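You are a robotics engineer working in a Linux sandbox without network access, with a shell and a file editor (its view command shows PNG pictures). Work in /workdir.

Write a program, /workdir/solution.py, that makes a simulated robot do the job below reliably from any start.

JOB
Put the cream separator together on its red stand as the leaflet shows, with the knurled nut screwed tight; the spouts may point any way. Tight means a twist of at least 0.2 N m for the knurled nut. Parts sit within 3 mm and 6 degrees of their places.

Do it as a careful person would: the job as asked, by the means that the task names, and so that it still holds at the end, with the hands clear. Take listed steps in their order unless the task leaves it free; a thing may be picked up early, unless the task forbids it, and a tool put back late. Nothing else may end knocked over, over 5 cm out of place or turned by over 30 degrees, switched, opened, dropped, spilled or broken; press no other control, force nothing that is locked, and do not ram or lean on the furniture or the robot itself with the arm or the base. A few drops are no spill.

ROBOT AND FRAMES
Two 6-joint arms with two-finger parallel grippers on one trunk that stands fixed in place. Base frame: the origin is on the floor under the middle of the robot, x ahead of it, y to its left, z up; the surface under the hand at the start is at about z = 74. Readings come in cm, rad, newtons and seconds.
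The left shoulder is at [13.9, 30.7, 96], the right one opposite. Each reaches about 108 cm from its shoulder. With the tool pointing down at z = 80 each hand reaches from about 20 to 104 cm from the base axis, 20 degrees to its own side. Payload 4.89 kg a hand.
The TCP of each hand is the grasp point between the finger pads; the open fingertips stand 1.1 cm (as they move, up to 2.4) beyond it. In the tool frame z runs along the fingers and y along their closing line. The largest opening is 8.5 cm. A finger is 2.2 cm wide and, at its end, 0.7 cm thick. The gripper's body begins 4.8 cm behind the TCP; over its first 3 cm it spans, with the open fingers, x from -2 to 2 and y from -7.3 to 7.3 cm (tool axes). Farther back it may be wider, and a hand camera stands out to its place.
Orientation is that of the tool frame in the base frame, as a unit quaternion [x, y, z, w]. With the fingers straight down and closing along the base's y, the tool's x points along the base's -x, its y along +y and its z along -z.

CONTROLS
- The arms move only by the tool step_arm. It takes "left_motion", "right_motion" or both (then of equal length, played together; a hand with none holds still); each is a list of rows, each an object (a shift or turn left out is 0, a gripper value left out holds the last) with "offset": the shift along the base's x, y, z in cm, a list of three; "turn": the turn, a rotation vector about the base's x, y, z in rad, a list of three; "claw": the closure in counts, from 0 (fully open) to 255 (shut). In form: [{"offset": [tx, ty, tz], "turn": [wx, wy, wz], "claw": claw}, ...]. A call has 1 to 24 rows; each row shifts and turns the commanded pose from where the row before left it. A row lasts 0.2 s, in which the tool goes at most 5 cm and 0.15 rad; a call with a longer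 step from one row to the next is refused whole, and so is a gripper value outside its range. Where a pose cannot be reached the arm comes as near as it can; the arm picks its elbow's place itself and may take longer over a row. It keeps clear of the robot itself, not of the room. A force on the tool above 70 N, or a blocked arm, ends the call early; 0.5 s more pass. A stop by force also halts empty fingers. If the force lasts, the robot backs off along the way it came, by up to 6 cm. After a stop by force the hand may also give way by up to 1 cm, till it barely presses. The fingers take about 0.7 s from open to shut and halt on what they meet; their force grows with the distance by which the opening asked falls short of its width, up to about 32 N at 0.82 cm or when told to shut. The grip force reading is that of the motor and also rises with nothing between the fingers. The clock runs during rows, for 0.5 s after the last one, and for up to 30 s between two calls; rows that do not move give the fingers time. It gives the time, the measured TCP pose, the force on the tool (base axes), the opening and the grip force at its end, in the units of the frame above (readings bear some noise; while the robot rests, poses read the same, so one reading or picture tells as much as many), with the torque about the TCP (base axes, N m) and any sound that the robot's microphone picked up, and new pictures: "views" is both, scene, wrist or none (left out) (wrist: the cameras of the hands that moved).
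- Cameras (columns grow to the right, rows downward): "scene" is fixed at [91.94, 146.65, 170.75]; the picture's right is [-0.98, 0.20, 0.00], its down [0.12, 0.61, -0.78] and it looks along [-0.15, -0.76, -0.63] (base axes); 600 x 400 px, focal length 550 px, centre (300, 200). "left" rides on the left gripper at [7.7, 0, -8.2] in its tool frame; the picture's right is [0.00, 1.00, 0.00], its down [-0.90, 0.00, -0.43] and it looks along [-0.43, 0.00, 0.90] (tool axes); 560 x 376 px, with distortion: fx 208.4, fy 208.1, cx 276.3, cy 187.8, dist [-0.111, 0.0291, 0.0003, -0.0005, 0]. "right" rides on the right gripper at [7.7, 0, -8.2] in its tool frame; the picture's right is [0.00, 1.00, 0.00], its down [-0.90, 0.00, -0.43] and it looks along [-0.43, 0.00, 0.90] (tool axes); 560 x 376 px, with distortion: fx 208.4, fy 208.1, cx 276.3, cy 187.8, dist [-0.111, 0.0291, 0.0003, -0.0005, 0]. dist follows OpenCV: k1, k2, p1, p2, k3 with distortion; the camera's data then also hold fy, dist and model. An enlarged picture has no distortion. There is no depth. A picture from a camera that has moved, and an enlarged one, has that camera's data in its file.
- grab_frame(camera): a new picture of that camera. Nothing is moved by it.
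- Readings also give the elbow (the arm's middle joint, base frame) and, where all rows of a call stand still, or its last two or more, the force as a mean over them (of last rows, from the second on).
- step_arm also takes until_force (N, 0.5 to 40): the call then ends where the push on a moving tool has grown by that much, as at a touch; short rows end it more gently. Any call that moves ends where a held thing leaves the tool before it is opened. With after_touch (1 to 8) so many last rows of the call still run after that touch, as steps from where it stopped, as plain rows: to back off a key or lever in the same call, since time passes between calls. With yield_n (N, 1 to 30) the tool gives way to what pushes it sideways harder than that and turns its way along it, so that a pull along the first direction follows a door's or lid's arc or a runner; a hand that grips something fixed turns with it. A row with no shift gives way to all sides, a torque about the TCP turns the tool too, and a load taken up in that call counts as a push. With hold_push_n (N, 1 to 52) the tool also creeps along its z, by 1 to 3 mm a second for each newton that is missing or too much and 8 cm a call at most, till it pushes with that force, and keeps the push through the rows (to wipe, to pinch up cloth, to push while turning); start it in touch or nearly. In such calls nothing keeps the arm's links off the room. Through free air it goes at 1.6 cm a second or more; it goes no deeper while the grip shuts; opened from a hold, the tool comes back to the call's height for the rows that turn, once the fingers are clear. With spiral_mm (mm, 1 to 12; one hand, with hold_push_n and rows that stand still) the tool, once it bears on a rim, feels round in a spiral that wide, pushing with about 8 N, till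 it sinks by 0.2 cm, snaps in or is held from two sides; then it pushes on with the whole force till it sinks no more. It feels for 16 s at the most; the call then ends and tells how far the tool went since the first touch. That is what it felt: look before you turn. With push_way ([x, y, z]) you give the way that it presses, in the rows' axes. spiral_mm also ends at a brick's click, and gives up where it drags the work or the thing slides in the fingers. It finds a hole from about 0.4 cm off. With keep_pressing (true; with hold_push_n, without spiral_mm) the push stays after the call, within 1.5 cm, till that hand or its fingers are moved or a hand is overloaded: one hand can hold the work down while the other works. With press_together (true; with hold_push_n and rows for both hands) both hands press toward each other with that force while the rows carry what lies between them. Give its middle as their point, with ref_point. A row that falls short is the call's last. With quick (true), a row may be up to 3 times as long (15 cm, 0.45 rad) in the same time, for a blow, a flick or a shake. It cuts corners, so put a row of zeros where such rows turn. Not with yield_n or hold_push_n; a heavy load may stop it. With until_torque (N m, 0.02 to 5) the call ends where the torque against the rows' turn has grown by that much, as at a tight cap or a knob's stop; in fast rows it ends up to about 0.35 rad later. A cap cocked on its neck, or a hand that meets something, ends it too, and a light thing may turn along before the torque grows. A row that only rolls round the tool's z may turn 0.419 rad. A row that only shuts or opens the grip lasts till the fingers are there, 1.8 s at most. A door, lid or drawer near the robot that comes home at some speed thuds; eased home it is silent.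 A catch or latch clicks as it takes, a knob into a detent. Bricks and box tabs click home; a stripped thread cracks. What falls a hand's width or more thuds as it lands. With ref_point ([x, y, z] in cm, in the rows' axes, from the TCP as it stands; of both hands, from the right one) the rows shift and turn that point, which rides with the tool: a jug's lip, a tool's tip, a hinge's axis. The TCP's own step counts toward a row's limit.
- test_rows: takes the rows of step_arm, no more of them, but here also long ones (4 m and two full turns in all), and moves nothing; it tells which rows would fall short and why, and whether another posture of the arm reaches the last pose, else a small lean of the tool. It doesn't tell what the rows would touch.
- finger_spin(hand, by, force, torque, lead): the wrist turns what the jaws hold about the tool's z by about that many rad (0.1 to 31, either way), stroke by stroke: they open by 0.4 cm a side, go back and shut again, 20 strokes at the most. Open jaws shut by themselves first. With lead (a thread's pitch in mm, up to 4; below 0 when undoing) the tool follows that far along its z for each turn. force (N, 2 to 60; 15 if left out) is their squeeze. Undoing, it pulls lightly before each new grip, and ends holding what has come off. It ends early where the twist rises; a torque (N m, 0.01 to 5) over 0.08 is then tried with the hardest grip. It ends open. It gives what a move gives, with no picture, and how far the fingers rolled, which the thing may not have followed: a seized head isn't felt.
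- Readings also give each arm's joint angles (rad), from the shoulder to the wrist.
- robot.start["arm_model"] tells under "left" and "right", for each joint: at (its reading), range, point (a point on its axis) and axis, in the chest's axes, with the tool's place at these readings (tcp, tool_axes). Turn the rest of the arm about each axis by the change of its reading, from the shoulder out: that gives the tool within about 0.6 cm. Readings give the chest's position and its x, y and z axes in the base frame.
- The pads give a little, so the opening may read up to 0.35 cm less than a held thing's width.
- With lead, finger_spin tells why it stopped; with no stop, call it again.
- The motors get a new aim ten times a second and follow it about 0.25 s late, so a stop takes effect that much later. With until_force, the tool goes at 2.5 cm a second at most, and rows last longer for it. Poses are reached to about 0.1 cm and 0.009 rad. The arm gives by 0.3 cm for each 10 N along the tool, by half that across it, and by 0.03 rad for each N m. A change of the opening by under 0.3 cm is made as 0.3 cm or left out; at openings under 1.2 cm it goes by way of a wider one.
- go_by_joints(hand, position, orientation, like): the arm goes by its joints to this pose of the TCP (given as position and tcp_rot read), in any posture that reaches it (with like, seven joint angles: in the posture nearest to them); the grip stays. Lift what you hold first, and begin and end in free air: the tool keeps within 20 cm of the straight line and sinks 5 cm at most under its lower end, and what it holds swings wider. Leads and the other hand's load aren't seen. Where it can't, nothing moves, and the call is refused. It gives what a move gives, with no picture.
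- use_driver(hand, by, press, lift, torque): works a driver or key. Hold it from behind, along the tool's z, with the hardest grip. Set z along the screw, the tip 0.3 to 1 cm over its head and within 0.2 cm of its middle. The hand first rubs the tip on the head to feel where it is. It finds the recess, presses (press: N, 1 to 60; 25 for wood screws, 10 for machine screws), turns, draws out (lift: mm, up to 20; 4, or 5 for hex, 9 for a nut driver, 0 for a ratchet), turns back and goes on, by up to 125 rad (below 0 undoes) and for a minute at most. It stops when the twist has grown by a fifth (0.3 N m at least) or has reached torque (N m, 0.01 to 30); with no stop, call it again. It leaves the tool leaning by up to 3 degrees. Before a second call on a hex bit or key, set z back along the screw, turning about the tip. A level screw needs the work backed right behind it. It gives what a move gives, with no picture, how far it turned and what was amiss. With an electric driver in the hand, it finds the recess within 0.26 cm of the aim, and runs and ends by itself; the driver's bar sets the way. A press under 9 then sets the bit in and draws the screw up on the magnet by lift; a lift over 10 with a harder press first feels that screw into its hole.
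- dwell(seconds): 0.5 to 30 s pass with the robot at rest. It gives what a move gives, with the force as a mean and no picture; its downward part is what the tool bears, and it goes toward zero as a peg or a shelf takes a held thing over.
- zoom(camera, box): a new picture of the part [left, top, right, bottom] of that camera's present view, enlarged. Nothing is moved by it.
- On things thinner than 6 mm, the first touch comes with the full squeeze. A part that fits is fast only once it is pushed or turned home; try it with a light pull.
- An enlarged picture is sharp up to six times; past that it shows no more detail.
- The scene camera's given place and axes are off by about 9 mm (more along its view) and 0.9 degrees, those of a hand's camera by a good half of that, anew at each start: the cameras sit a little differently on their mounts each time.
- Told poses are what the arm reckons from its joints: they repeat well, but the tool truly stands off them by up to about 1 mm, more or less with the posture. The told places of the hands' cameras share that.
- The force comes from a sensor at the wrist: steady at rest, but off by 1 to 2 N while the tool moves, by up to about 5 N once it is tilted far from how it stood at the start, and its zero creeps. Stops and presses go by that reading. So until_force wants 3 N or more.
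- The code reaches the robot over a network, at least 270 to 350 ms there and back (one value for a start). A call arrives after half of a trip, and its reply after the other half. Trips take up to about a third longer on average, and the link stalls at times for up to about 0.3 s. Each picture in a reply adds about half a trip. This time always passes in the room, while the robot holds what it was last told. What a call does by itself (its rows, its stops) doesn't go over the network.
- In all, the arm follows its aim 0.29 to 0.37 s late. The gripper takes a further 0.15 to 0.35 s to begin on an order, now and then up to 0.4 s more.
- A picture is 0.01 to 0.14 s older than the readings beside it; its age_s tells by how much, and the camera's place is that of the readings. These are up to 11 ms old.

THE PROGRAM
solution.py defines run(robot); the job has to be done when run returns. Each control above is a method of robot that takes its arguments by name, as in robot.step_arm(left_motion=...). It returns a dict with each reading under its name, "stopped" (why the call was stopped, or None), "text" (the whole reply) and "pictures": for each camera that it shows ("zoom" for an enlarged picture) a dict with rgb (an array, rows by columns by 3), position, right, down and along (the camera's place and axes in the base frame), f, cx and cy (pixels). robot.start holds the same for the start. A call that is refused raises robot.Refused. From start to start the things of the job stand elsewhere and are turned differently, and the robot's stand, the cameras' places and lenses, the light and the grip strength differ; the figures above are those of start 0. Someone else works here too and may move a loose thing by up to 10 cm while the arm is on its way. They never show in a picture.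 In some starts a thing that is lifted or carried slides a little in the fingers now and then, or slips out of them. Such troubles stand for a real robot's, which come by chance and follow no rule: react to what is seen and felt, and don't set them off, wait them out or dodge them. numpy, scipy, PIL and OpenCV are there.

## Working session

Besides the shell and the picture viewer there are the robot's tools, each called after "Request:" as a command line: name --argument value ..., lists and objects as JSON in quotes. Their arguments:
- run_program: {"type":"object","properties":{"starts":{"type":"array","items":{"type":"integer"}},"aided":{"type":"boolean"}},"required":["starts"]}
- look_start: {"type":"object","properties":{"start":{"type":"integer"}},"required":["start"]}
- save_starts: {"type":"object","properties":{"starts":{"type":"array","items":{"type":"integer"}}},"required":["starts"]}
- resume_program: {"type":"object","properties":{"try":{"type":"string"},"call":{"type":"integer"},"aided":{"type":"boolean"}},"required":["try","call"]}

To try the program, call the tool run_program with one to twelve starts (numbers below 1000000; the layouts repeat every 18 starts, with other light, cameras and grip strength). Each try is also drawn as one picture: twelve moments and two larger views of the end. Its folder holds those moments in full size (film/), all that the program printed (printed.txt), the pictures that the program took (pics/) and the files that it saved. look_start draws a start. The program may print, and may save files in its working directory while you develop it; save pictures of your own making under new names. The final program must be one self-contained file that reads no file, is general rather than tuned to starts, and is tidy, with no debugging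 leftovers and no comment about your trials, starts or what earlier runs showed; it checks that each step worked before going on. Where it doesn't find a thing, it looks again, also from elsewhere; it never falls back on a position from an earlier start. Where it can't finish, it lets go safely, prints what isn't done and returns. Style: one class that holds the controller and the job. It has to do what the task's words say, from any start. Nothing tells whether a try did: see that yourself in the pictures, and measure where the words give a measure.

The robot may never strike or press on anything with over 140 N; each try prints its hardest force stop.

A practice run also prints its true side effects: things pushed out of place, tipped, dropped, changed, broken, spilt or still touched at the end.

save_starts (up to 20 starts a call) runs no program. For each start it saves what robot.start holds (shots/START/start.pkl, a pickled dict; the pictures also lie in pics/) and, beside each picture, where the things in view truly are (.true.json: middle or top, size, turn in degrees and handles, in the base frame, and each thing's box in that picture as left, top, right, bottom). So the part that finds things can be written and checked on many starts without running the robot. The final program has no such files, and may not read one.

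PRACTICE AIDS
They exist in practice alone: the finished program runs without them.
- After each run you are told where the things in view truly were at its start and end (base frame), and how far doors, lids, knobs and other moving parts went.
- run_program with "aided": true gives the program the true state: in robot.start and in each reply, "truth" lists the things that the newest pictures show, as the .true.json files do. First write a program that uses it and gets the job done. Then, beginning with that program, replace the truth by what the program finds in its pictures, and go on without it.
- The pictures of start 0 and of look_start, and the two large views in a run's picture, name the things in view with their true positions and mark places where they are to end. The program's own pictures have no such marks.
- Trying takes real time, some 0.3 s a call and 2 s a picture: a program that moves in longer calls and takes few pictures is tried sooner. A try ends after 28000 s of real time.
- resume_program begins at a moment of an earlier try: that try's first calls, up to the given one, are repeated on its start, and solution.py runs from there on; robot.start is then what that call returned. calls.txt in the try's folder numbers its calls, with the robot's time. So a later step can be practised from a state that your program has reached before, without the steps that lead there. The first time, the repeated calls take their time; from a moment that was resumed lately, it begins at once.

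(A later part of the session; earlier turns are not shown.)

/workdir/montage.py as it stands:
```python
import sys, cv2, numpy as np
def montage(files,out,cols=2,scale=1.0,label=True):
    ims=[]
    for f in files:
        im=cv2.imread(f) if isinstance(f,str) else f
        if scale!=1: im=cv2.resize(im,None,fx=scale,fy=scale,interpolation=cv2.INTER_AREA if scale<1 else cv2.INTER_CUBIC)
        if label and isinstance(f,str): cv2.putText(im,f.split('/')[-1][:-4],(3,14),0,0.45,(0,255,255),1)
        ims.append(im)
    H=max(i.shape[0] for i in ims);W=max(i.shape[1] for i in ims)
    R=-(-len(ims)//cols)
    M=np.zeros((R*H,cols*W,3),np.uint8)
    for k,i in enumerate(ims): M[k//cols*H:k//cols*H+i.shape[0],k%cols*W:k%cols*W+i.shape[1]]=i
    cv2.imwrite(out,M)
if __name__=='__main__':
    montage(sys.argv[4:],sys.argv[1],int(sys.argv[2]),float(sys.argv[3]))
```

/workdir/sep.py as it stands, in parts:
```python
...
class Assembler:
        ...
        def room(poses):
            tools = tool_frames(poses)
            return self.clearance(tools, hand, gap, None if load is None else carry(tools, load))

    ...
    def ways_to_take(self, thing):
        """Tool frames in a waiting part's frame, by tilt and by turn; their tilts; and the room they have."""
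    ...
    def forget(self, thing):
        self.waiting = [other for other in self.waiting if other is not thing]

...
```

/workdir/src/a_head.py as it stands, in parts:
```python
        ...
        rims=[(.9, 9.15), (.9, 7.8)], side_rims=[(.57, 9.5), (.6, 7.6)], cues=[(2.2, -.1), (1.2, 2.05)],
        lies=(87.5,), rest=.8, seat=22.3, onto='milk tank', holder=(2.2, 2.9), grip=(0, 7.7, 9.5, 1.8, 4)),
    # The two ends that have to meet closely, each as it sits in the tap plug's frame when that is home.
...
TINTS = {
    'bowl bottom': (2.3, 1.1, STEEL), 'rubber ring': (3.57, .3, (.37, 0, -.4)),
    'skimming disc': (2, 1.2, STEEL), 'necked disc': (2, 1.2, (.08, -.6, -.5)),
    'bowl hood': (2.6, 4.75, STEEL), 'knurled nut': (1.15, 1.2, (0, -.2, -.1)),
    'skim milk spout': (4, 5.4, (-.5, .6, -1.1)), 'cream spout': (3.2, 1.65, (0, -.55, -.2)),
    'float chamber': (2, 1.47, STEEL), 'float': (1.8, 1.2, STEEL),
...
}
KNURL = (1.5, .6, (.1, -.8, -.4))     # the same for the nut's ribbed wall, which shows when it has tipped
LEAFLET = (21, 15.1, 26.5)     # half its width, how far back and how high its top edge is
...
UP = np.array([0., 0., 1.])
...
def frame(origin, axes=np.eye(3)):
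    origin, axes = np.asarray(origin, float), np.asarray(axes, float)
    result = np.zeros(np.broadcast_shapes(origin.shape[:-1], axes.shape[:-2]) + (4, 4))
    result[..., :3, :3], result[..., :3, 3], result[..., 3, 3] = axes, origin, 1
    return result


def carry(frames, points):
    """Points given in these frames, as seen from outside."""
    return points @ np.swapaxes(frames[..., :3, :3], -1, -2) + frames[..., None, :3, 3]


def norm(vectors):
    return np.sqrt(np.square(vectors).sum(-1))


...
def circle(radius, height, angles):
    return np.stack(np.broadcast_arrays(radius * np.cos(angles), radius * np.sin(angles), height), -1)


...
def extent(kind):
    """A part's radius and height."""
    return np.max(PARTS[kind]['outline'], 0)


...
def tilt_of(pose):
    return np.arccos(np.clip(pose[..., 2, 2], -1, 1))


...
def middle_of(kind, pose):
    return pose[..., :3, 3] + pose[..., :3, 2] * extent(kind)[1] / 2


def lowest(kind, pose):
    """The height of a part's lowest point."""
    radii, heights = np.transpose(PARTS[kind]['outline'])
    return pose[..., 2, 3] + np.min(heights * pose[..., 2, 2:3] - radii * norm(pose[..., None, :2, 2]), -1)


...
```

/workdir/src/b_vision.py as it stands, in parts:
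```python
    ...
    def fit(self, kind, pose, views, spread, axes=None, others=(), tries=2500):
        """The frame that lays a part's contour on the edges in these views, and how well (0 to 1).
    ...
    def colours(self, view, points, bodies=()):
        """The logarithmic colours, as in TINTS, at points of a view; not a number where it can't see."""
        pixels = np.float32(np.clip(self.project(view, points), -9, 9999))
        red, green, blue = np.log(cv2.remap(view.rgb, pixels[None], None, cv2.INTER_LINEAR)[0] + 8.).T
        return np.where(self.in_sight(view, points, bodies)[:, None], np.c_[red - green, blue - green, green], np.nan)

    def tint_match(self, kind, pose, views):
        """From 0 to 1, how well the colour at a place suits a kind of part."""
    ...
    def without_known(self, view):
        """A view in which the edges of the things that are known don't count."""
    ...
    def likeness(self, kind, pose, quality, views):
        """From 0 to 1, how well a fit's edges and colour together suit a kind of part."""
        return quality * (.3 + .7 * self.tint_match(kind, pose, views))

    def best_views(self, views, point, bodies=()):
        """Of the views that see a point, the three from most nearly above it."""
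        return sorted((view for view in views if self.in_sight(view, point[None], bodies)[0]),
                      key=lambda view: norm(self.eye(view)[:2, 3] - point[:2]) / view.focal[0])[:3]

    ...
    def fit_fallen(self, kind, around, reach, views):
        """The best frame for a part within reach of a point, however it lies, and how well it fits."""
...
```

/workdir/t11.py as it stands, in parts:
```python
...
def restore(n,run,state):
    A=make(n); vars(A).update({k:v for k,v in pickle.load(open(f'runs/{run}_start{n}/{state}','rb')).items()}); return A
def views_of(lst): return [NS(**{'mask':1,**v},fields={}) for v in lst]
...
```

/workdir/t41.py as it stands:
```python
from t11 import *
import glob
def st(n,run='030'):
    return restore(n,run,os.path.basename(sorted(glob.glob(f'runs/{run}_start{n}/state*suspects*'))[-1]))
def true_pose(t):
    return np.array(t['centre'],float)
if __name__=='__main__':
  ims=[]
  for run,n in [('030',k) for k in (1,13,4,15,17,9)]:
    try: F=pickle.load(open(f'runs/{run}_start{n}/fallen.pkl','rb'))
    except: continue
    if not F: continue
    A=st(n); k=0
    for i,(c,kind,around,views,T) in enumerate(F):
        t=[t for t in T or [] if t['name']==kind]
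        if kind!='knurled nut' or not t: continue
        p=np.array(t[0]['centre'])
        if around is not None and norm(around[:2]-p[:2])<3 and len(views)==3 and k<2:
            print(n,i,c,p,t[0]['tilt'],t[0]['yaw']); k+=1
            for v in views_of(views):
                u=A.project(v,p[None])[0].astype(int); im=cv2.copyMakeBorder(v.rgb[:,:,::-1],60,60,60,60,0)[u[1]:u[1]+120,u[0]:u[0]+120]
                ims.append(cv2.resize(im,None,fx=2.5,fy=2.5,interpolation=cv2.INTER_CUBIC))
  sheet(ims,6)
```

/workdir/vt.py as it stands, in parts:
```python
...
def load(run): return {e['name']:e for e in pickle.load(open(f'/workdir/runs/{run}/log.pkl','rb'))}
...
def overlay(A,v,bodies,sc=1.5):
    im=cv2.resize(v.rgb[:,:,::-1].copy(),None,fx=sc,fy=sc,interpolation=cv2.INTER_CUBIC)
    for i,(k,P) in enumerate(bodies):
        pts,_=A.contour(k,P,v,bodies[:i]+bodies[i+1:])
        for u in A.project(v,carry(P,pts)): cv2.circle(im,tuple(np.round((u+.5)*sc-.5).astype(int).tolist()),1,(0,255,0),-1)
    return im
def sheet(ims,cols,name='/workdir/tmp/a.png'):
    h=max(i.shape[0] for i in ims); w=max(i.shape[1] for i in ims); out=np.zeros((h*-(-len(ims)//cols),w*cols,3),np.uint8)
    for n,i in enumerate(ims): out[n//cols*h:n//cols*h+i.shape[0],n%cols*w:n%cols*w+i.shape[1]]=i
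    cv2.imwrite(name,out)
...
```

```bash
cd /workdir; sed -i 's/(.1, -.8, -.4))     # the same/(.1, -.6, -.45))    # the same/' src/a_head.py; cat > t43.py <<'E'
from t41 import *
n=7; A=st(n); F=pickle.load(open(f'runs/030_start{n}/fallen.pkl','rb')); A.empty_places=[]
c,kind,around,views,T=[f for f in F if f[1]=='tap plug' and f[2] is not None][0]
V_=[A.without_known(v) for v in views_of(views)]; P,q=A.fit_fallen(kind,around,3.2,V_); print(middle_of(kind,P),q,lowest(kind,P))
sheet([im for v in V_ for im in (v.rgb[:,:,::-1],overlay(A,v,[(kind,P)],1))],2)
A.state=dict(A.robot.start)
for clear in (0,1):
  for dz in (0,-1):
    if clear: A.waiting=[]
    t=NS(kind=kind,pose=frame(dz*UP)@P); A.waiting.append(t); g,tl,room=A.ways_to_take(t); print(clear,dz,room.max(),tl[room.max(1).argmax()]); A.forget(t)
print(A.holders)
E
python3 t43.py; grep -E "DROP|TOPPLE|FALLEN|SUSPECTS|PRINT|LAY|GIVEUP|grip tap|grip float|Trace|Error" runs/030_start{8,0,12,2}/log.txt | cut -c10-200
```

```text
[ 29.89 -26.92  75.76] 0.5046546266180457 74.99825931799187
0 0 -1.2397606767160971 -2.3999999999999995
0 -1 -1.2397606767160971 -2.3999999999999995
1 0 0.9906474025292183 -2.3999999999999995
1 -1 0.988148270805527 -2.3999999999999995
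[(np.float64(26.716414789919344), np.float64(-21.663247666283507), 1, np.float64(79.1982604377478)), (np.float64(46.03238388417543), np.float64(-36.56270569296994), 6, np.float64(75.9982604377478)), (np.float64(35.17702361892616), np.float64(-21.663888393241656), 1, np.float64(79.1982604377478)), (np.float64(43.673075515804705), np.float64(-13.167689371355054), 1, np.float64(79.1982604377478)), (np.float64(35.17680067614413), np.float64(-13.209970723027794), 1, np.float64(79.1982604377478)), (np.float64(26.719217226614646), np.float64(-13.204649159385463), 1, np.float64(79.1982604377478)), (np.float64(43.69840524117762), np.float64(-21.62661965810776), 1, np.float64(79.1982604377478)), (np.float64(31.965285920358465), np.float64(-31.275498010899245), 2.2, np.float64(76.89826043774781))]
start8/log.txt: 59   115   grip float chamber [72.38 57.43 79.27  0.52 -0.   -0.  ] direct True part tilt 0
start8/log.txt: 73   142   grip float [65.37 42.38 78.07  2.09  0.    0.6 ] direct True part tilt 0
start8/log.txt: 93   186 PRINT Trying again: the milk tank slipped from the fingers
start8/log.txt:119   223 SUSPECTS milk tank cpu 28 #6:0.37@108,52 #0:0.24@115,50 #4:0.21@115,49 #8:0.11@117,56 #1:0.11@119,49 #13:0.10@112,52 TRUE [93. 65.] [74.0, 81.9] tilt 0 yaw -137.0
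start8/log.txt:128   262 FALLEN milk tank [108.   51.7] 3.2 [107.37  48.68  80.33] low 73.99 tilt 33 q 0.14 like 0.09 TRUE [93. 65.] [74.0, 81.9] tilt 0 yaw -137.0
start8/log.txt:137   274 FALLEN milk tank [114.86  50.34] 3.2 [116.62  49.33  81.19] low 75.00 tilt 30 q 0.24 like 0.16 TRUE [93. 65.] [74.0, 81.9] tilt 0 yaw -137.0
start8/log.txt:146   286 FALLEN milk tank [117.41  55.64] 3.2 [120.55  54.05  81.38] low 75.09 tilt 32 q 0.29 like 0.19 TRUE [93. 65.] [74.0, 81.9] tilt 0 yaw -137.0
start8/log.txt:155   298 FALLEN milk tank [118.53  49.32] 3.2 [121.49  50.1   81.19] low 75.00 tilt 30 q 0.25 like 0.16 TRUE [93. 65.] [74.0, 81.9] tilt 0 yaw -137.0
start8/log.txt:184   354   grip tap plug [49.84  0.34 84.92 -0.   -0.   -0.  ] direct True part tilt 0
start8/log.txt:193   372 DROP tap plug 4 [ 49.97   0.46 114.93]
start8/log.txt:193   372 PRINT Trying again: the tap plug slipped from the fingers
start8/log.txt:196   375   grip tap plug [50.22 -0.16 84.92 -0.79 -0.   -0.  ] direct True part tilt 0
start8/log.txt:202   387 PRINT Trying again: the tap plug slipped from the fingers
start8/log.txt:205   389   grip tap plug [50.18 -0.17 84.92 -0.79 -0.   -0.  ] direct True part tilt 0
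start8/log.txt:214   406 DROP tap plug 1 [ 50.24  -0.24 104.89]
start8/log.txt:214   406 PRINT Trying again: the tap plug slipped from the fingers
start8/log.txt:223   415   grip tap plug [50.74 -0.02 84.92 -0.79 -0.   -0.  ] direct True part tilt 0
start8/log.txt:225   419   grip tap plug [51.   -0.03 84.81 -0.92 -0.08  0.04] direct True part tilt 5
start8/log.txt:248   463 PRINT The separator is put together.
start0/log.txt: 58   113   grip float chamber [77.16 51.46 79.27 -0.   -0.   -0.  ] direct True part tilt 0
start0/log.txt: 72   139   grip float [66.19 44.64 77.88 -0.52  0.    0.  ] direct True part tilt 0
start0/log.txt: 78   152 NO TOPPLE
start0/log.txt: 99   201   grip tap plug [49.9   0.17 84.92 -0.52 -0.    0.  ] direct True part tilt 0
start0/log.txt:108   219 DROP tap plug 2 [ 50.02   0.2  108.16]
start0/log.txt:108   219 PRINT Trying again: the tap plug slipped from the fingers
start0/log.txt:111   220   grip tap plug [49.79  0.23 84.92 -0.79 -0.   -0.  ] direct True part tilt 0
start0/log.txt:120   237 DROP tap plug 0 [ 49.87   0.22 101.51]
start0/log.txt:120   237 PRINT Trying again: the tap plug slipped from the fingers
start0/log.txt:144   266 SUSPECTS tap plug cpu 44 #7:0.35@48,-2 #1:0.35@48,-2 #8:0.30@47,-7 #6:0.30@97,77 #2:0.29@97,78 #0:0.29@97,77 TRUE [47.4 -1.7] [73.7, 79.3] tilt 111 yaw -4.0
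start0/log.txt:153   304 FALLEN tap plug [47.89 -1.95] 3.2 [48.01 -2.06 74.76] low 74.00 tilt 88 q 0.44 like 0.40 TRUE [47.4 -1.7] [73.7, 79.3] tilt 111 yaw -4.0
start0/log.txt:153   304   grip tap plug [43.35 -4.52 76.5   0.49 -0.   -0.63] direct True part tilt 88
start0/log.txt:155   313   grip tap plug [43.74 -4.4  76.52  0.58 -0.   -0.63] direct True part tilt 88
start0/log.txt:194   398 PRINT The separator is put together.
start12/log.txt: 62   118   grip float chamber [71.42 57.14 79.27  0.79 -0.   -0.  ] direct True part tilt 0
start12/log.txt: 76   145   grip float [67.97 43.82 78.07  1.83  0.    0.6 ] direct True part tilt 0
start12/log.txt:105   209   grip tap plug [50.68 -0.11 84.92  1.83  0.    0.  ] direct True part tilt 0
start12/log.txt:114   227 DROP tap plug 6 [ 50.78   0.01 121.54]
start12/log.txt:114   227 PRINT Trying again: the tap plug slipped from the fingers
start12/log.txt:141   262 SUSPECTS tap plug cpu 33 #1:0.34@49,-2 #9:0.33@48,-2 #8:0.32@49,-2 #6:0.31@97,76 #0:0.31@99,76 #5:0.31@98,77 TRUE [48.3 -1.8] [73.7, 79.2] tilt 111 yaw 80.0
start12/log.txt:150   303 FALLEN tap plug [48.7  -2.08] 3.2 [48.68 -1.99 75.31] low 74.00 tilt 95 q 0.49 like 0.43 TRUE [48.3 -1.8] [73.7, 79.2] tilt 111 yaw 80.0
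start12/log.txt:150   303   grip tap plug [45.15 -4.47 76.47  0.61  0.   -0.17] direct False part tilt 95
start12/log.txt:152   311   grip tap plug [44.5  -5.05 76.41  0.7   0.   -0.77] direct True part tilt 95
start12/log.txt:161   328 DROP tap plug 3 [ 44.52  -5.02 101.03]
start12/log.txt:161   328 PRINT Trying again: the tap plug slipped from the fingers
start12/log.txt:188   366 SUSPECTS tap plug cpu 44 #10:0.56@47,6 #1:0.55@47,6 #12:0.50@47,6 #6:0.48@47,6 #11:0.33@96,79 #4:0.31@98,77 TRUE [47.4  6.4] [73.3, 76.2] tilt 87 yaw 148.0
start12/log.txt:197   408 FALLEN tap plug [47.38  6.39] 3.2 [47.37  6.44 74.76] low 73.99 tilt 88 q 0.69 like 0.55 TRUE [47.4  6.4] [73.3, 76.2] tilt 87 yaw 148.0
start12/log.txt:197   408   grip tap plug [44.61  1.76 76.39  1.04  0.   -0.78] direct True part tilt 88
start12/log.txt:281   625 PRINT The separator is put together.
start2/log.txt: 58   116   grip float chamber [75.52 59.27 79.29  0.26 -0.    0.  ] direct True part tilt 0
start2/log.txt: 72   145   grip float [67.03 46.11 77.89 -0.52  0.    0.  ] direct True part tilt 0
start2/log.txt: 78   160 NO TOPPLE
start2/log.txt: 99   211   grip tap plug [48.78  5.08 84.94 -0.52  0.   -0.  ] direct True part tilt 0
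start2/log.txt:108   229 DROP tap plug 0 [ 48.86   5.17 101.52]
start2/log.txt:108   229 PRINT Trying again: the tap plug slipped from the fingers
start2/log.txt:117   238   grip tap plug [48.48  5.63 84.94 -0.79 -0.    0.  ] direct True part tilt 0
start2/log.txt:119   242   grip tap plug [48.59  5.66 84.81 -0.64 -0.04 -0.07] direct True part tilt 5
start2/log.txt:128   259 DROP tap plug 4 [ 48.57   5.62 114.93]
start2/log.txt:128   259 PRINT Trying again: the tap plug slipped from the fingers
start2/log.txt:152   289 SUSPECTS tap plug cpu 45 #6:0.48@45,7 #3:0.47@45,7 #10:0.47@45,7 #12:0.41@44,7 #5:0.34@102,73 #0:0.34@102,73 TRUE [44.9  6.7] [73.4, 76.1] tilt 87 yaw 154.0
start2/log.txt:161   329 FALLEN tap plug [44.78  6.83] 3.2 [44.87  6.9  74.78] low 74.01 tilt 87 q 0.69 like 0.53 TRUE [44.9  6.7] [73.4, 76.1] tilt 87 yaw 154.0
start2/log.txt:161   329   grip tap plug [42.55  2.17 76.52  1.12  0.   -0.63] direct True part tilt 87
start2/log.txt:185   383 PRINT The separator is put together.
```

View /workdir/tmp/a.png

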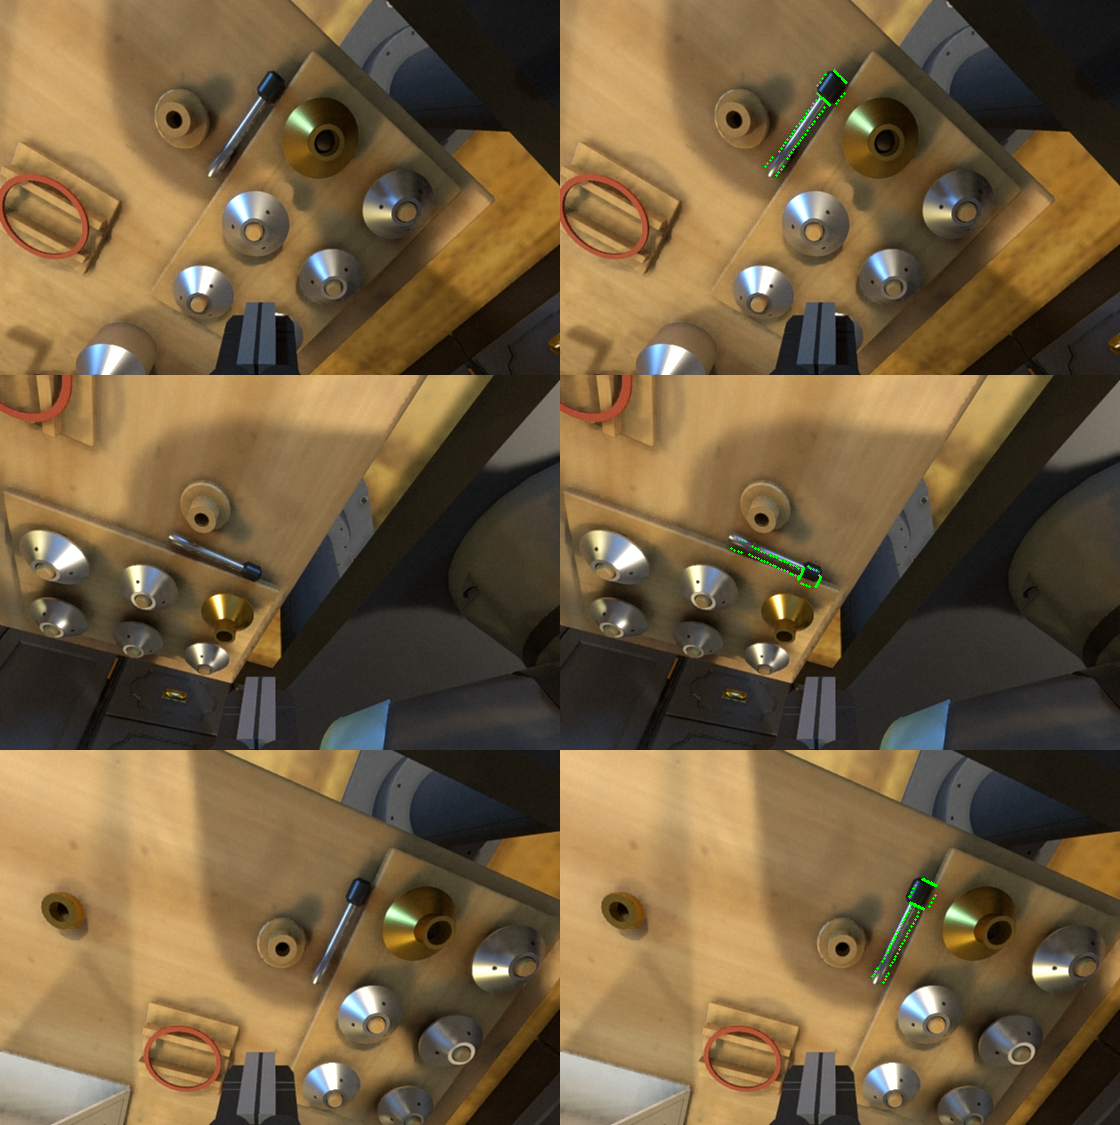

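```bash
cd /workdir; awk '$1>=197' runs/030_start12/log.txt | cut -c1-170 | head -70; echo; awk '$1>=84 && $1<=184' runs/030_start8/log.txt | grep -v play | cut -c1-170 | head -30
```

```text
197   408 FALLEN tap plug [47.38  6.39] 3.2 [47.37  6.44 74.76] low 73.99 tilt 88 q 0.69 like 0.55 TRUE [47.4  6.4] [73.3, 76.2] tilt 87 yaw 148.0
197   408   grip tap plug [44.61  1.76 76.39  1.04  0.   -0.78] direct True part tilt 88
199   417    fit tap plug q0.76 [49.86 10.54 74.54] d [ 0.08  0.01 -0.01] tilt [ 75.3 -44.6] TRUE [47.4  6.4] [73.3, 76.2] tilt 87 yaw 148.0
201   422    play l 4 force=8 [44.72  1.78 76.37] F 1.6 0.6 1.3 T -0.05 0.14 0.19 gap 4.0 
202   423    play l 1 [44.69  1.73 76.46] F 1.3 -0.2 3.0 T -0.02 0.14 0.12 gap 1.76 
206   434    fit tap plug q0.53 [ 69.35  32.29 105.44] d [-0.44 -0.66 -0.03] tilt [-3.5  2.3] TRUE [69.5 32.4] [105.5, 115.2] tilt 7 yaw 123.0
212   442   hover 6.3 [ 0.03 -0.08  6.32] [ 70.33  33.94 113.01]
213   442    fit plug foot q0.06 [ 69.65  32.78 102.61] d [ 0.01  0.01 -0.  ] tilt [ 0.3 -0.1] TRUE [69.5 32.6] [102.7, 112.3] tilt 2 yaw 123.0
213   442    fit tube q0.18 [69.56 32.76 96.29] d [-0.05 -0.08  0.  ] tilt [ 0. -0.] TRUE [69.5 32.8] [95.1, 103.0] tilt 0 yaw -126.0
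215   446   hover 2.2 [-0.02  0.02  2.17] [ 70.28  34.06 108.86]
216   448    play l 19 force=12 [ 70.24  34.09 108.36] F 0.6 -0.8 1.6 T 0.11 0.09 -0.08 gap 1.76 | STOP row 10 (left hand): the force on the tool ch
216   448   lowered True foot over table 23.98 seat 22.30
217   466    play l 4 ush_n=12 _mm=3 ay=[0, 0, -1] [ 70.11  34.21 108.06] F 1.0 -1.7 7.8 T -0.01 0.24 -0.13 gap 1.76 
218   466    fit tap plug q0.53 [69.45 33.1  97.91] d [0.04 0.09 0.24] tilt [ 0.5 -0.1] TRUE [69.4 32.8] [98.0, 107.7] tilt 3 yaw 124.0
220   468    fit tap plug q0.53 [ 69.38  33.17 105.19] d [-0.02 -0.    0.1 ] tilt [0.8 0.1] TRUE [69.3 32.9] [105.3, 114.9] tilt 3 yaw 124.0
225   475   hover 6.3 [0.03 0.01 6.37] [ 70.32  34.01 112.71]
226   475    fit plug foot q0.04 [ 69.62  32.86 102.67] d [-0.02  0.    0.  ] tilt [0.3 0.1] TRUE [69.6 32.6] [102.7, 112.3] tilt 3 yaw 124.0
226   475    fit tube q0.15 [69.55 32.77 96.29] d [-0.05 -0.08  0.  ] tilt [ 0. -0.] TRUE [69.5 32.8] [95.1, 103.0] tilt 0 yaw -126.0
227   478   hover 2.2 [0.01 0.02 2.21] [ 70.3   34.02 108.55]
228   480    play l 19 force=12 [ 70.27  34.05 108.05] F 0.4 -1.0 1.0 T 0.08 0.09 -0.09 gap 1.76 | STOP row 9 (left hand): the force on the tool cha
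228   480   lowered True foot over table 24.01 seat 22.30
229   498    play l 4 ush_n=12 _mm=3 ay=[0, 0, -1] [ 70.45  34.23 107.81] F -0.4 0.8 9.8 T 0.12 0.33 -0.19 gap 1.8 
230   498    fit tap plug q0.54 [69.78 33.14 97.91] d [0.05 0.09 0.14] tilt [0.4 0.2] TRUE [69.6 32.8] [98.0, 107.7] tilt 5 yaw 124.0
232   500    fit tap plug q0.54 [ 69.78  33.1  105.03] d [-0.02  0.06  0.05] tilt [0.7 0.2] TRUE [69.6 32.7] [105.1, 114.8] tilt 5 yaw 124.0
235   504   hover 6.3 [-0.   -0.01  6.31] [ 70.26  33.96 112.45]
236   504    fit plug foot q0.02 [ 69.59  32.8  102.61] d [-0.01 -0.03  0.  ] tilt [0.1 0.1] TRUE [69.4 32.5] [102.6, 112.3] tilt 6 yaw 124.0
236   504    fit tube q0.16 [69.54 32.77 96.29] d [-0.06 -0.08 -0.  ] tilt [ 0. -0.] TRUE [69.5 32.8] [95.1, 103.0] tilt 0 yaw -126.0
237   507   hover 2.2 [-0.02 -0.    2.17] [ 70.24  33.97 108.31]
238   510    play l 19 force=12 [ 70.19  33.99 107.8 ] F 1.0 -0.7 1.4 T 0.12 0.13 -0.12 gap 1.8 | STOP row 9 (left hand): the force on the tool cha
238   510   lowered True foot over table 23.97 seat 22.30
239   527    play l 4 ush_n=12 _mm=3 ay=[0, 0, -1] [ 70.24  33.82 107.66] F -0.2 1.1 7.1 T 0.22 0.15 -0.11 gap 1.8 
240   527    fit tap plug q0.57 [69.49 32.74 97.98] d [-0.02 -0.02  0.16] tilt [0.5 0.4] TRUE [69.4 32.5] [98.0, 107.6] tilt 3 yaw 123.0
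242   530    fit tap plug q0.52 [ 69.41  32.59 105.12] d [-0.04 -0.   -0.04] tilt [0.2 0.6] TRUE [69.4 32.4] [105.2, 114.8] tilt 3 yaw 123.0
247   536   hover 6.3 [ 0.01 -0.03  6.24] [ 70.33  34.02 112.25]
248   536    fit plug foot q-0.04 [ 69.61  32.82 102.53] d [0. 0. 0.] tilt [-0.4  0.2] TRUE [69.5 32.7] [102.7, 112.3] tilt 3 yaw 123.0
248   536    fit tube q0.15 [69.58 32.74 96.29] d [-0.02 -0.11 -0.  ] tilt [ 0. -0.] TRUE [69.5 32.8] [95.1, 103.0] tilt 0 yaw -126.0
250   540   hover 2.2 [ 0.02 -0.01  2.18] [ 70.32  34.03 108.2 ]
251   542    play l 19 force=12 [ 70.34  34.05 107.63] F 0.7 -0.8 1.6 T 0.11 0.11 -0.1 gap 1.8 | STOP row 10 (left hand): the force on the tool ch
251   542   lowered True foot over table 23.92 seat 22.30
252   560    play l 4 ush_n=12 _mm=3 ay=[0, 0, -1] [ 70.26  34.29 107.44] F 2.4 -1.3 7.8 T -0.1 -0.01 -0.06 gap 1.76 
253   560    fit tap plug q0.52 [69.58 33.16 97.92] d [0.01 0.07 0.2 ] tilt [-0.5 -0.3] TRUE [69.4 32.9] [98.0, 107.7] tilt 5 yaw 120.0
255   562    fit tap plug q0.54 [ 69.54  33.26 105.2 ] d [-0.03  0.01  0.06] tilt [ 0.3 -0.2] TRUE [69.4 32.9] [105.3, 114.9] tilt 5 yaw 121.0
258   567   hover 6.3 [0.01 0.02 6.19] [ 70.31  33.99 111.94]
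259   567    fit plug foot q-0.03 [ 69.61  32.87 102.48] d [0. 0. 0.] tilt [-0.2 -0.2] TRUE [69.5 32.5] [102.5, 112.2] tilt 5 yaw 121.0
259   567    fit tube q0.17 [69.57 32.74 96.29] d [-0.03 -0.11  0.  ] tilt [ 0. -0.] TRUE [69.5 32.8] [95.1, 103.0] tilt 0 yaw -126.0
260   569   hover 2.2 [-0.01 -0.02  2.24] [ 70.29  33.95 107.99]
261   572    play l 19 force=12 [ 70.3   33.97 107.45] F 1.0 -0.7 1.6 T 0.13 0.1 -0.13 gap 1.76 | STOP row 10 (left hand): the force on the tool ch
261   572   lowered True foot over table 24.00 seat 22.30
262   589    play l 4 ush_n=12 _mm=3 ay=[0, 0, -1] [ 70.39  33.65 107.28] F 1.6 0.8 9.7 T 0.03 0.11 -0.1 gap 1.76 
263   589    fit tap plug q0.55 [69.7  32.62 97.96] d [-0.03  0.01  0.15] tilt [ 0.2 -0.4] TRUE [69.6 32.4] [98.1, 107.7] tilt 2 yaw 121.0
265   592    fit tap plug q0.54 [ 69.58  32.58 105.1 ] d [0.01 0.03 0.02] tilt [ 0.1 -0.1] TRUE [69.5 32.4] [105.2, 114.8] tilt 3 yaw 122.0
271   599   hover 6.3 [0.07 0.07 6.37] [ 70.42  33.99 111.95]
272   599    fit plug foot q0.03 [ 69.64  32.92 102.66] d [-0.03  0.   -0.  ] tilt [ 0.1 -0.1] TRUE [69.6 32.7] [102.7, 112.3] tilt 3 yaw 122.0
272   599    fit tube q0.16 [69.58 32.76 96.29] d [-0.02 -0.09  0.  ] tilt [ 0. -0.] TRUE [69.5 32.8] [95.1, 103.0] tilt 0 yaw -126.0
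273   602   hover 2.2 [0.01 0.03 2.17] [ 70.36  33.95 107.75]
274   604    play l 19 force=12 [ 70.33  33.96 107.27] F 0.4 -0.6 1.1 T 0.11 0.06 -0.09 gap 1.76 | STOP row 9 (left hand): the force on the tool cha
274   604   lowered True foot over table 23.99 seat 22.30
275   613    play l 4 ush_n=12 _mm=3 ay=[0, 0, -1] [ 70.06  34.08 105.4 ] F 1.1 -0.8 1.4 T 0.11 0.03 -0.09 gap 1.76 | STOP row 4 (left hand): it sank and bears again, 
276   613    fit tap plug q0.55 [69.3  32.73 96.18] d [ 0.01 -0.04  0.03] tilt [-1.8  0.2] TRUE [69.4 32.8] [96.3, 105.9] tilt 3 yaw 123.0
279   623    play l 19 force=38 [ 69.38  32.88 108.17] F 0.1 -2.7 35.1 T -0.15 0.24 0.04 gap 0.0 
281   625    fit tap plug q0.76 [69.52 32.67 96.2 ] d [-0.09 -0.18 -0.09] tilt [-2.4 -0.7] TRUE [69.4 32.8] [96.3, 105.8] tilt 2 yaw 123.0
281   625   inspect tap plug True miss [-0.09 -0.18 -0.09]
281   625 PRINT The separator is put together.
283   629 END

 85   171   lowered True foot over table 18.66 seat 18.55
 87   174    fit float q0.78 [69.74 32.84 92.67] d [-0.   -0.    0.12] tilt [-0.6 -1.7] TRUE [69.7 32.9] [92.6, 95.4] tilt 0 yaw -118.0
 87   174   inspect float True miss [-0.   -0.    0.12]
 87   174 ADD milk tank
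 87   174   grip milk tank [85.4  60.47 81.83  2.09 -0.17 -0.  ] direct True part tilt 0
 89   178    fit milk tank q0.72 [93.32 65.05 73.99] d [ 0.11  0.08 -0.  ] tilt [ 0. -0.] TRUE [93.3 65.1] [74.0, 81.9] tilt 0 yaw -138.0
 93   186 PRINT Trying again: the milk tank slipped from the fingers
 98   192 recognise  MISSING ['milk tank']
101   196 recognise  MISSING ['milk tank']
104   200 recognise  MISSING ['milk tank']
119   223 SUSPECTS milk tank cpu 28 #6:0.37@108,52 #0:0.24@115,50 #4:0.21@115,49 #8:0.11@117,56 #1:0.11@119,49 #13:0.10@112,52 TRUE [93. 65.] [74.0, 81.9] tilt 0 yaw -137
128   262 FALLEN milk tank [108.   51.7] 3.2 [107.37  48.68  80.33] low 73.99 tilt 33 q 0.14 like 0.09 TRUE [93. 65.] [74.0, 81.9] tilt 0 yaw -137.0
137   274 FALLEN milk tank [114.86  50.34] 3.2 [116.62  49.33  81.19] low 75.00 tilt 30 q 0.24 like 0.16 TRUE [93. 65.] [74.0, 81.9] tilt 0 yaw -137.0
146   286 FALLEN milk tank [117.41  55.64] 3.2 [120.55  54.05  81.38] low 75.09 tilt 32 q 0.29 like 0.19 TRUE [93. 65.] [74.0, 81.9] tilt 0 yaw -137.0
155   298 FALLEN milk tank [118.53  49.32] 3.2 [121.49  50.1   81.19] low 75.00 tilt 30 q 0.25 like 0.16 TRUE [93. 65.] [74.0, 81.9] tilt 0 yaw -137.0
158   307 recognise  MISSING ['milk tank']
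161   311 recognise  MISSING ['milk tank']
164   316 recognise  MISSING ['milk tank']
167   320 recognise  MISSING ['milk tank']
170   324 recognise milk tan 92.9,64.9 MISSING []
170   324   grip milk tank [92.95 55.91 81.83 -0.    0.17  0.  ] direct True part tilt 0
172   328    fit milk tank q0.77 [92.99 64.99 73.96] d [ 0.05  0.08 -0.04] tilt [-0.  0.] TRUE [93. 65.] [74.0, 81.9] tilt 0 yaw -137.0
178   342    fit milk tank q0.88 [69.46 32.64 97.97] d [-0.22 -0.28 -0.12] tilt [-0.2  0.3] TRUE [69.4 32.6] [98.0, 106.0] tilt 0 yaw -136.0
181   349   lowered False foot over table 21.23 seat 21.08
184   354    fit milk tank q0.91 [69.64 32.82 95.  ] d [-0.09 -0.03 -0.07] tilt [0.3 0.1] TRUE [69.6 32.8] [95.1, 103.0] tilt 0 yaw -137.0
184   354   inspect milk tank True miss [-0.09 -0.03 -0.07]
184   354 ADD tap plug
184   354   grip tap plug [49.84  0.34 84.92 -0.   -0.   -0.  ] direct True part tilt 0
```

```bash
cd /workdir; cat > t44.py <<'E'
from t41 import *
n=7; A=st(n); F=pickle.load(open(f'runs/030_start{n}/fallen.pkl','rb')); A.empty_places=[]
c,kind,around,views,T=[f for f in F if f[1]=='tap plug' and f[2] is not None][0]
for mask in (1,0):
  V_=[A.without_known(v) if mask else v for v in views_of(views)]; P,q=A.fit_fallen(kind,around,3.2,V_); print(middle_of(kind,P),q,lowest(kind,P),A.tint_match(kind,P,V_))
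  P,q=A.fit(kind,frame(-UP*(lowest(kind,P)-74))@P,V_,(.3,.3,0,0,0,.05)); print(middle_of(kind,P),q,A.tint_match(kind,P,V_))
sheet([overlay(A,v,[(kind,P)],2)[100:500,300:800] for v in V_],3)
E
python3 t44.py
```

```text
[ 29.89 -26.92  75.76] 0.5046546266180457 74.99825931799187 0.5870264830178027
[ 29.83 -26.89  74.77] 0.678458219957074 0.21983355557416773
[ 29.88 -27.11  75.76] 0.5086123803145391 74.9982592049172 0.5420258772805511
[ 29.82 -26.9   74.77] 0.6797109167403839 0.22569793740752972
```

```bash
cd /workdir; python3 montage.py tmp/a.png 3 1 runs/030_start12/f206_tapplug.png runs/030_start12/f213_plugfoot.png runs/030_start12/f213_tube.png $(ls runs/030_start2/f*plugfoot.png | head -1) $(ls runs/030_start0/f*plugfoot.png | head -1) $(ls runs/030_start8/f*plugfoot.png | head -1); for r in 030_start0 030_start2 030_start8 029_start5 029_start16; do echo $r; grep -E "grip tap|fit plug foot|fit tube" runs/$r/log.txt | tail -7 | cut -c1-150; done
```

```text
030_start0
111   220   grip tap plug [49.79  0.23 84.92 -0.79 -0.   -0.  ] direct True part tilt 0
153   304   grip tap plug [43.35 -4.52 76.5   0.49 -0.   -0.63] direct True part tilt 88
155   313   grip tap plug [43.74 -4.4  76.52  0.58 -0.   -0.63] direct True part tilt 88
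170   341    fit plug foot q0.00 [ 69.58  32.9  102.6 ] d [0. 0. 0.] tilt [-0.1 -0.2] TRUE [69.7 33.2] [102.5, 112.1] tilt 5 yaw -97.0
170   341    fit tube q0.00 [69.57 32.9  96.3 ] d [0. 0. 0.] tilt [0. 0.] TRUE [69.4 32.8] [95.1, 103.0] tilt 0 yaw -134.0
183   375    fit plug foot q0.00 [ 69.49  32.89 102.55] d [0. 0. 0.] tilt [ 0.1 -0. ] TRUE [69.5 32.9] [102.6, 112.2] tilt 1 yaw -87.0
183   375    fit tube q0.00 [69.57 32.9  96.3 ] d [0. 0. 0.] tilt [0. 0.] TRUE [69.4 32.8] [95.1, 103.0] tilt 0 yaw -134.0
030_start2
 99   211   grip tap plug [48.78  5.08 84.94 -0.52  0.   -0.  ] direct True part tilt 0
117   238   grip tap plug [48.48  5.63 84.94 -0.79 -0.    0.  ] direct True part tilt 0
119   242   grip tap plug [48.59  5.66 84.81 -0.64 -0.04 -0.07] direct True part tilt 5
161   329   grip tap plug [42.55  2.17 76.52  1.12  0.   -0.63] direct True part tilt 87
174   360    fit plug foot q0.09 [ 69.52  32.93 102.6 ] d [ 0.07  0.08 -0.  ] tilt [-0.2  0.1] TRUE [69.6 32.9] [102.7, 112.2] tilt 0 yaw 171.0
174   360    fit tube q0.72 [69.35 32.76 96.31] d [-0.08 -0.12 -0.  ] tilt [-0.  0.] TRUE [69.5 32.8] [95.1, 103.0] tilt 0 yaw -133.0
030_start8
184   354   grip tap plug [49.84  0.34 84.92 -0.   -0.   -0.  ] direct True part tilt 0
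196   375   grip tap plug [50.22 -0.16 84.92 -0.79 -0.   -0.  ] direct True part tilt 0
205   389   grip tap plug [50.18 -0.17 84.92 -0.79 -0.   -0.  ] direct True part tilt 0
223   415   grip tap plug [50.74 -0.02 84.92 -0.79 -0.   -0.  ] direct True part tilt 0
225   419   grip tap plug [51.   -0.03 84.81 -0.92 -0.08  0.04] direct True part tilt 5
240   445    fit plug foot q0.34 [ 69.73  32.77 102.66] d [ 0.04 -0.04  0.  ] tilt [-0.1 -0.1] TRUE [69.6 32.8] [102.7, 112.2] tilt 1 yaw -108.0
240   445    fit tube q0.69 [69.67 32.78 96.3 ] d [ 0.03 -0.01 -0.  ] tilt [0. 0.] TRUE [69.6 32.8] [95.1, 103.0] tilt 0 yaw -137.0
029_start5
152   323   grip tap plug [ 49.17 -20.65  76.58   0.58   0.    -0.64] direct True part tilt 88
154   332   grip tap plug [ 49.36 -20.82  76.5    0.66  -0.    -0.64] direct True part tilt 88
156   337   grip tap plug [ 49.43 -20.71  76.51   0.65   0.    -0.62] direct True part tilt 87
172   371    fit plug foot q0.20 [ 69.56  32.89 102.64] d [-0.1  -0.07 -0.  ] tilt [ 0.1 -0.1] TRUE [69.6 33. ] [102.8, 112.3] tilt 1 yaw 60.0
172   371    fit tube q0.00 [69.66 32.93 96.3 ] d [0. 0. 0.] tilt [0. 0.] TRUE [69.5 32.8] [95.1, 103.0] tilt 0 yaw -129.0
183   402    fit plug foot q0.20 [ 69.63  32.91 102.59] d [-0.01 -0.03  0.  ] tilt [0.1 0.1] TRUE [69.7 33. ] [102.7, 112.2] tilt 0 yaw 63.0
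183   402    fit tube q0.00 [69.66 32.93 96.3 ] d [0. 0. 0.] tilt [0. 0.] TRUE [69.6 32.8] [95.1, 103.0] tilt 0 yaw -129.0
029_start16
206   443   grip tap plug [56.91 12.15 76.76 -0.44  0.   -0.28] direct False part tilt 93
208   448   grip tap plug [56.87 12.18 76.65 -0.43  0.   -0.32] direct False part tilt 96
218   492   grip tap plug [58.81 49.34 76.87  0.01 -0.   -0.61] direct True part tilt 95
220   494   grip tap plug [58.93 49.76 76.51 -0.01 -0.   -0.61] direct True part tilt 87
222   498   grip tap plug [59.04 49.77 76.5  -0.01 -0.   -0.64] direct True part tilt 88
235   524    fit plug foot q0.19 [ 69.5   32.98 102.63] d [-0.03  0.01  0.  ] tilt [0. 0.] TRUE [69.6 33. ] [102.8, 112.3] tilt 0 yaw 154.0
235   524    fit tube q0.03 [69.43 33.35 96.3 ] d [-0.09  0.37 -0.  ] tilt [-0. -0.] TRUE [69.6 33. ] [95.1, 103.0] tilt 0 yaw -129.0
```

View /workdir/tmp/a.png

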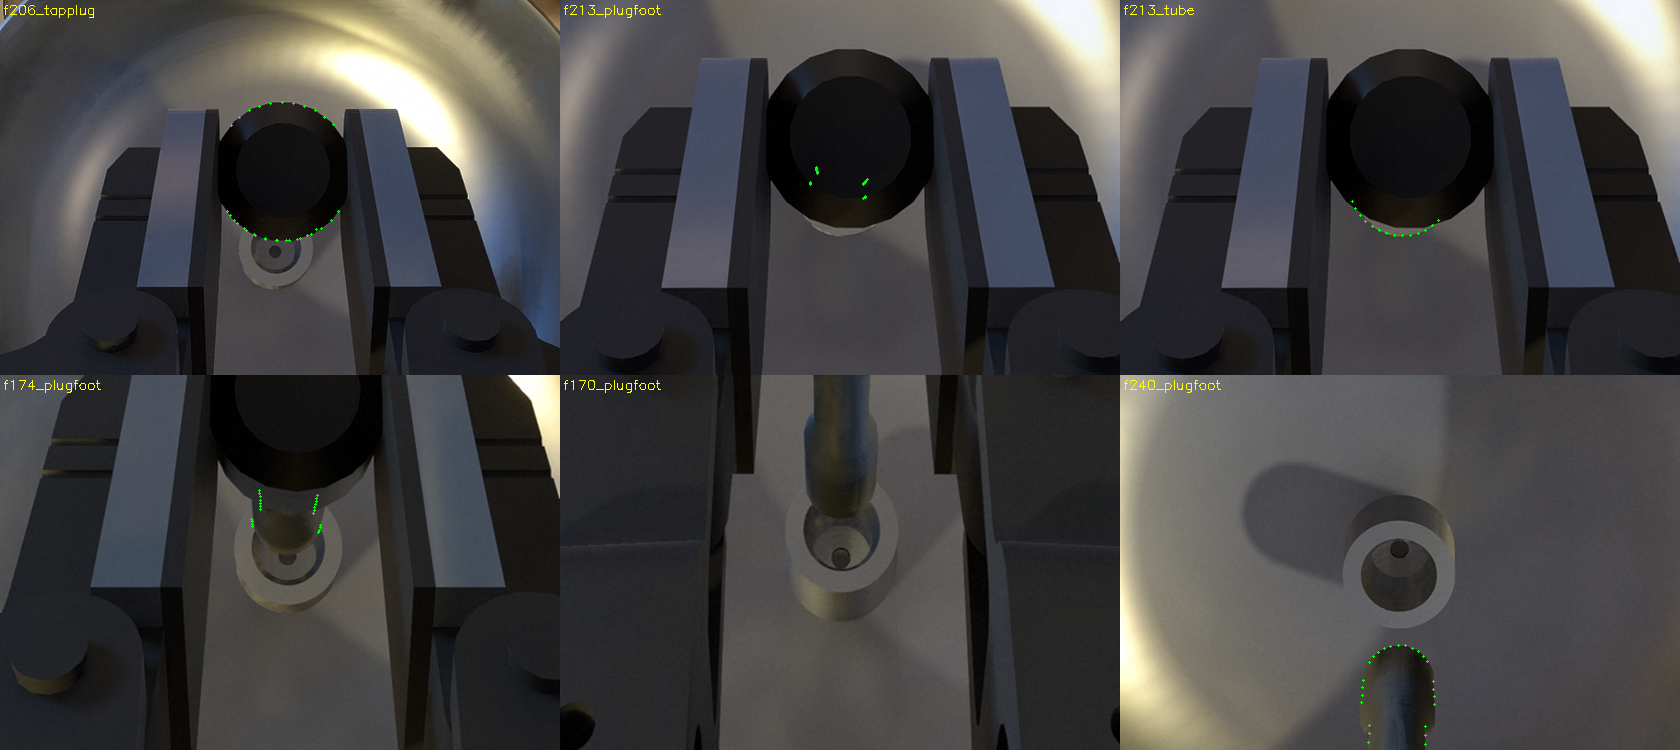

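```bash
cd /workdir; cat > t45.py <<'E'
from t41 import *
def tints(A,kind,pose,views):
    r,h,t=TINTS[kind]; ang=np.arange(24)*np.pi/12; around=np.r_[middle_of(kind,pose)[:2],74]+circle(extent(kind)[0]+2,0,ang)
    return np.nanmean([np.nanmedian(A.colours(v,carry(pose,circle(r,h,ang))),0)-np.nanmedian(A.colours(v,around,[(kind,pose)]),0) for v in views],0)
for run,n in (('030',0),('030',12),('030',2),('030',7),('029',8),('029',12),('029',5),('029',16),('029',0)):
    F=pickle.load(open(f'runs/{run}_start{n}/fallen.pkl','rb')); A=st(n,run); last=None
    for i,(c,kind,around,views,T) in enumerate(F):
        t=[t for t in T or [] if t['name']==kind]
        if kind!='tap plug' or not t or around is None or len(views)!=3: continue
        p=np.array(t[0]['centre']); V_=views_of(views)
        if norm(around[:2]-p[:2])>2 or last is not None and norm(p-last)<1: continue
        last=p; P,q=A.fit_fallen(kind,around,2,V_)
        print(run,n,middle_of(kind,P),p,t[0]['tilt'],f'tilt {np.degrees(tilt_of(P)):.0f} q {q:.2f} like {A.likeness(kind,P,q,V_):.2f}',tints(A,kind,P,V_))
for run,n in [('030',k) for k in (0,1,2,3,4,7,8,9,12,13,15,17)]:
    A=restore(n,run,os.path.basename(sorted(glob.glob(f'runs/{run}_start{n}/state*'))[0])); V_=views_of(pickle.load(open(f'runs/{run}_start{n}/seen.pkl','rb'))[0])
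    P=A.homes['tap plug']; near=A.best_views(V_,P[:3,3]+9*UP); print('upright',n,tints(A,'tap plug',P,near))
E
sed -i "s/lies=(87.5,), rest=.8/lies=(87.5, 110), rest=.8/" src/a_head.py; python3 t45.py
```

```text
030 0 [47.52 -1.65 76.35] [47.4 -1.7 76.5] 111 tilt 110 q 0.57 like 0.52 [-0.15  0.27 -1.1 ]
030 12 [48.29 -1.81 76.35] [48.3 -1.8 76.5] 111 tilt 110 q 0.58 like 0.51 [-0.16  0.3  -1.08]
030 12 [47.37  6.44 74.76] [47.4  6.4 74.8] 87 tilt 88 q 0.69 like 0.55 [-0.17  0.3  -1.07]
030 2 [44.86  6.9  74.78] [44.9  6.7 74.8] 87 tilt 87 q 0.69 like 0.52 [-0.21  0.33 -0.91]
030 7 [ 29.88 -26.85  75.76] [ 29.7 -26.9  74.8] 87 tilt 88 q 0.52 like 0.35 [-0.17  0.35 -1.01]
029 8 [46.54  4.5  74.76] [46.5  4.5 74.8] 87 tilt 87 q 0.75 like 0.58 [-0.15  0.31 -1.18]
029 12 [56.18 11.45 74.76] [56.2 11.5 74.8] 87 tilt 88 q 0.75 like 0.58 [-0.22  0.38 -1.12]
029 5 [ 53.39 -17.52  74.76] [ 53.4 -17.7  74.8] 87 tilt 87 q 0.72 like 0.55 [-0.15  0.28 -1.22]
029 16 [47.21 -4.88 74.77] [47.4 -4.9 74.8] 87 tilt 88 q 0.74 like 0.53 [-0.19  0.35 -1.18]
029 16 [60.7  10.26 76.72] [61.2 10.2 75.5] 98 tilt 117 q 0.57 like 0.50 [-0.16  0.28 -0.94]
029 0 [48.95 -9.42 74.76] [49.  -9.5 74.8] 87 tilt 87 q 0.67 like 0.49 [-0.17  0.33 -1.12]
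upright 0 [-0.13  0.22 -1.45]
upright 1 [-0.1   0.18 -1.4 ]
upright 2 [-0.16  0.29 -1.33]
upright 3 [-0.2   0.35 -1.2 ]
upright 4 [-0.17  0.33 -0.97]
upright 7 [-0.19  0.32 -0.87]
upright 8 [-0.1   0.28 -1.58]
upright 9 [-0.1   0.2  -1.43]
upright 12 [-0.09  0.23 -1.41]
upright 13 [-0.16  0.32 -1.41]
upright 15 [-0.07  0.15 -1.44]
upright 17 [-0.07  0.1  -1.35]
```

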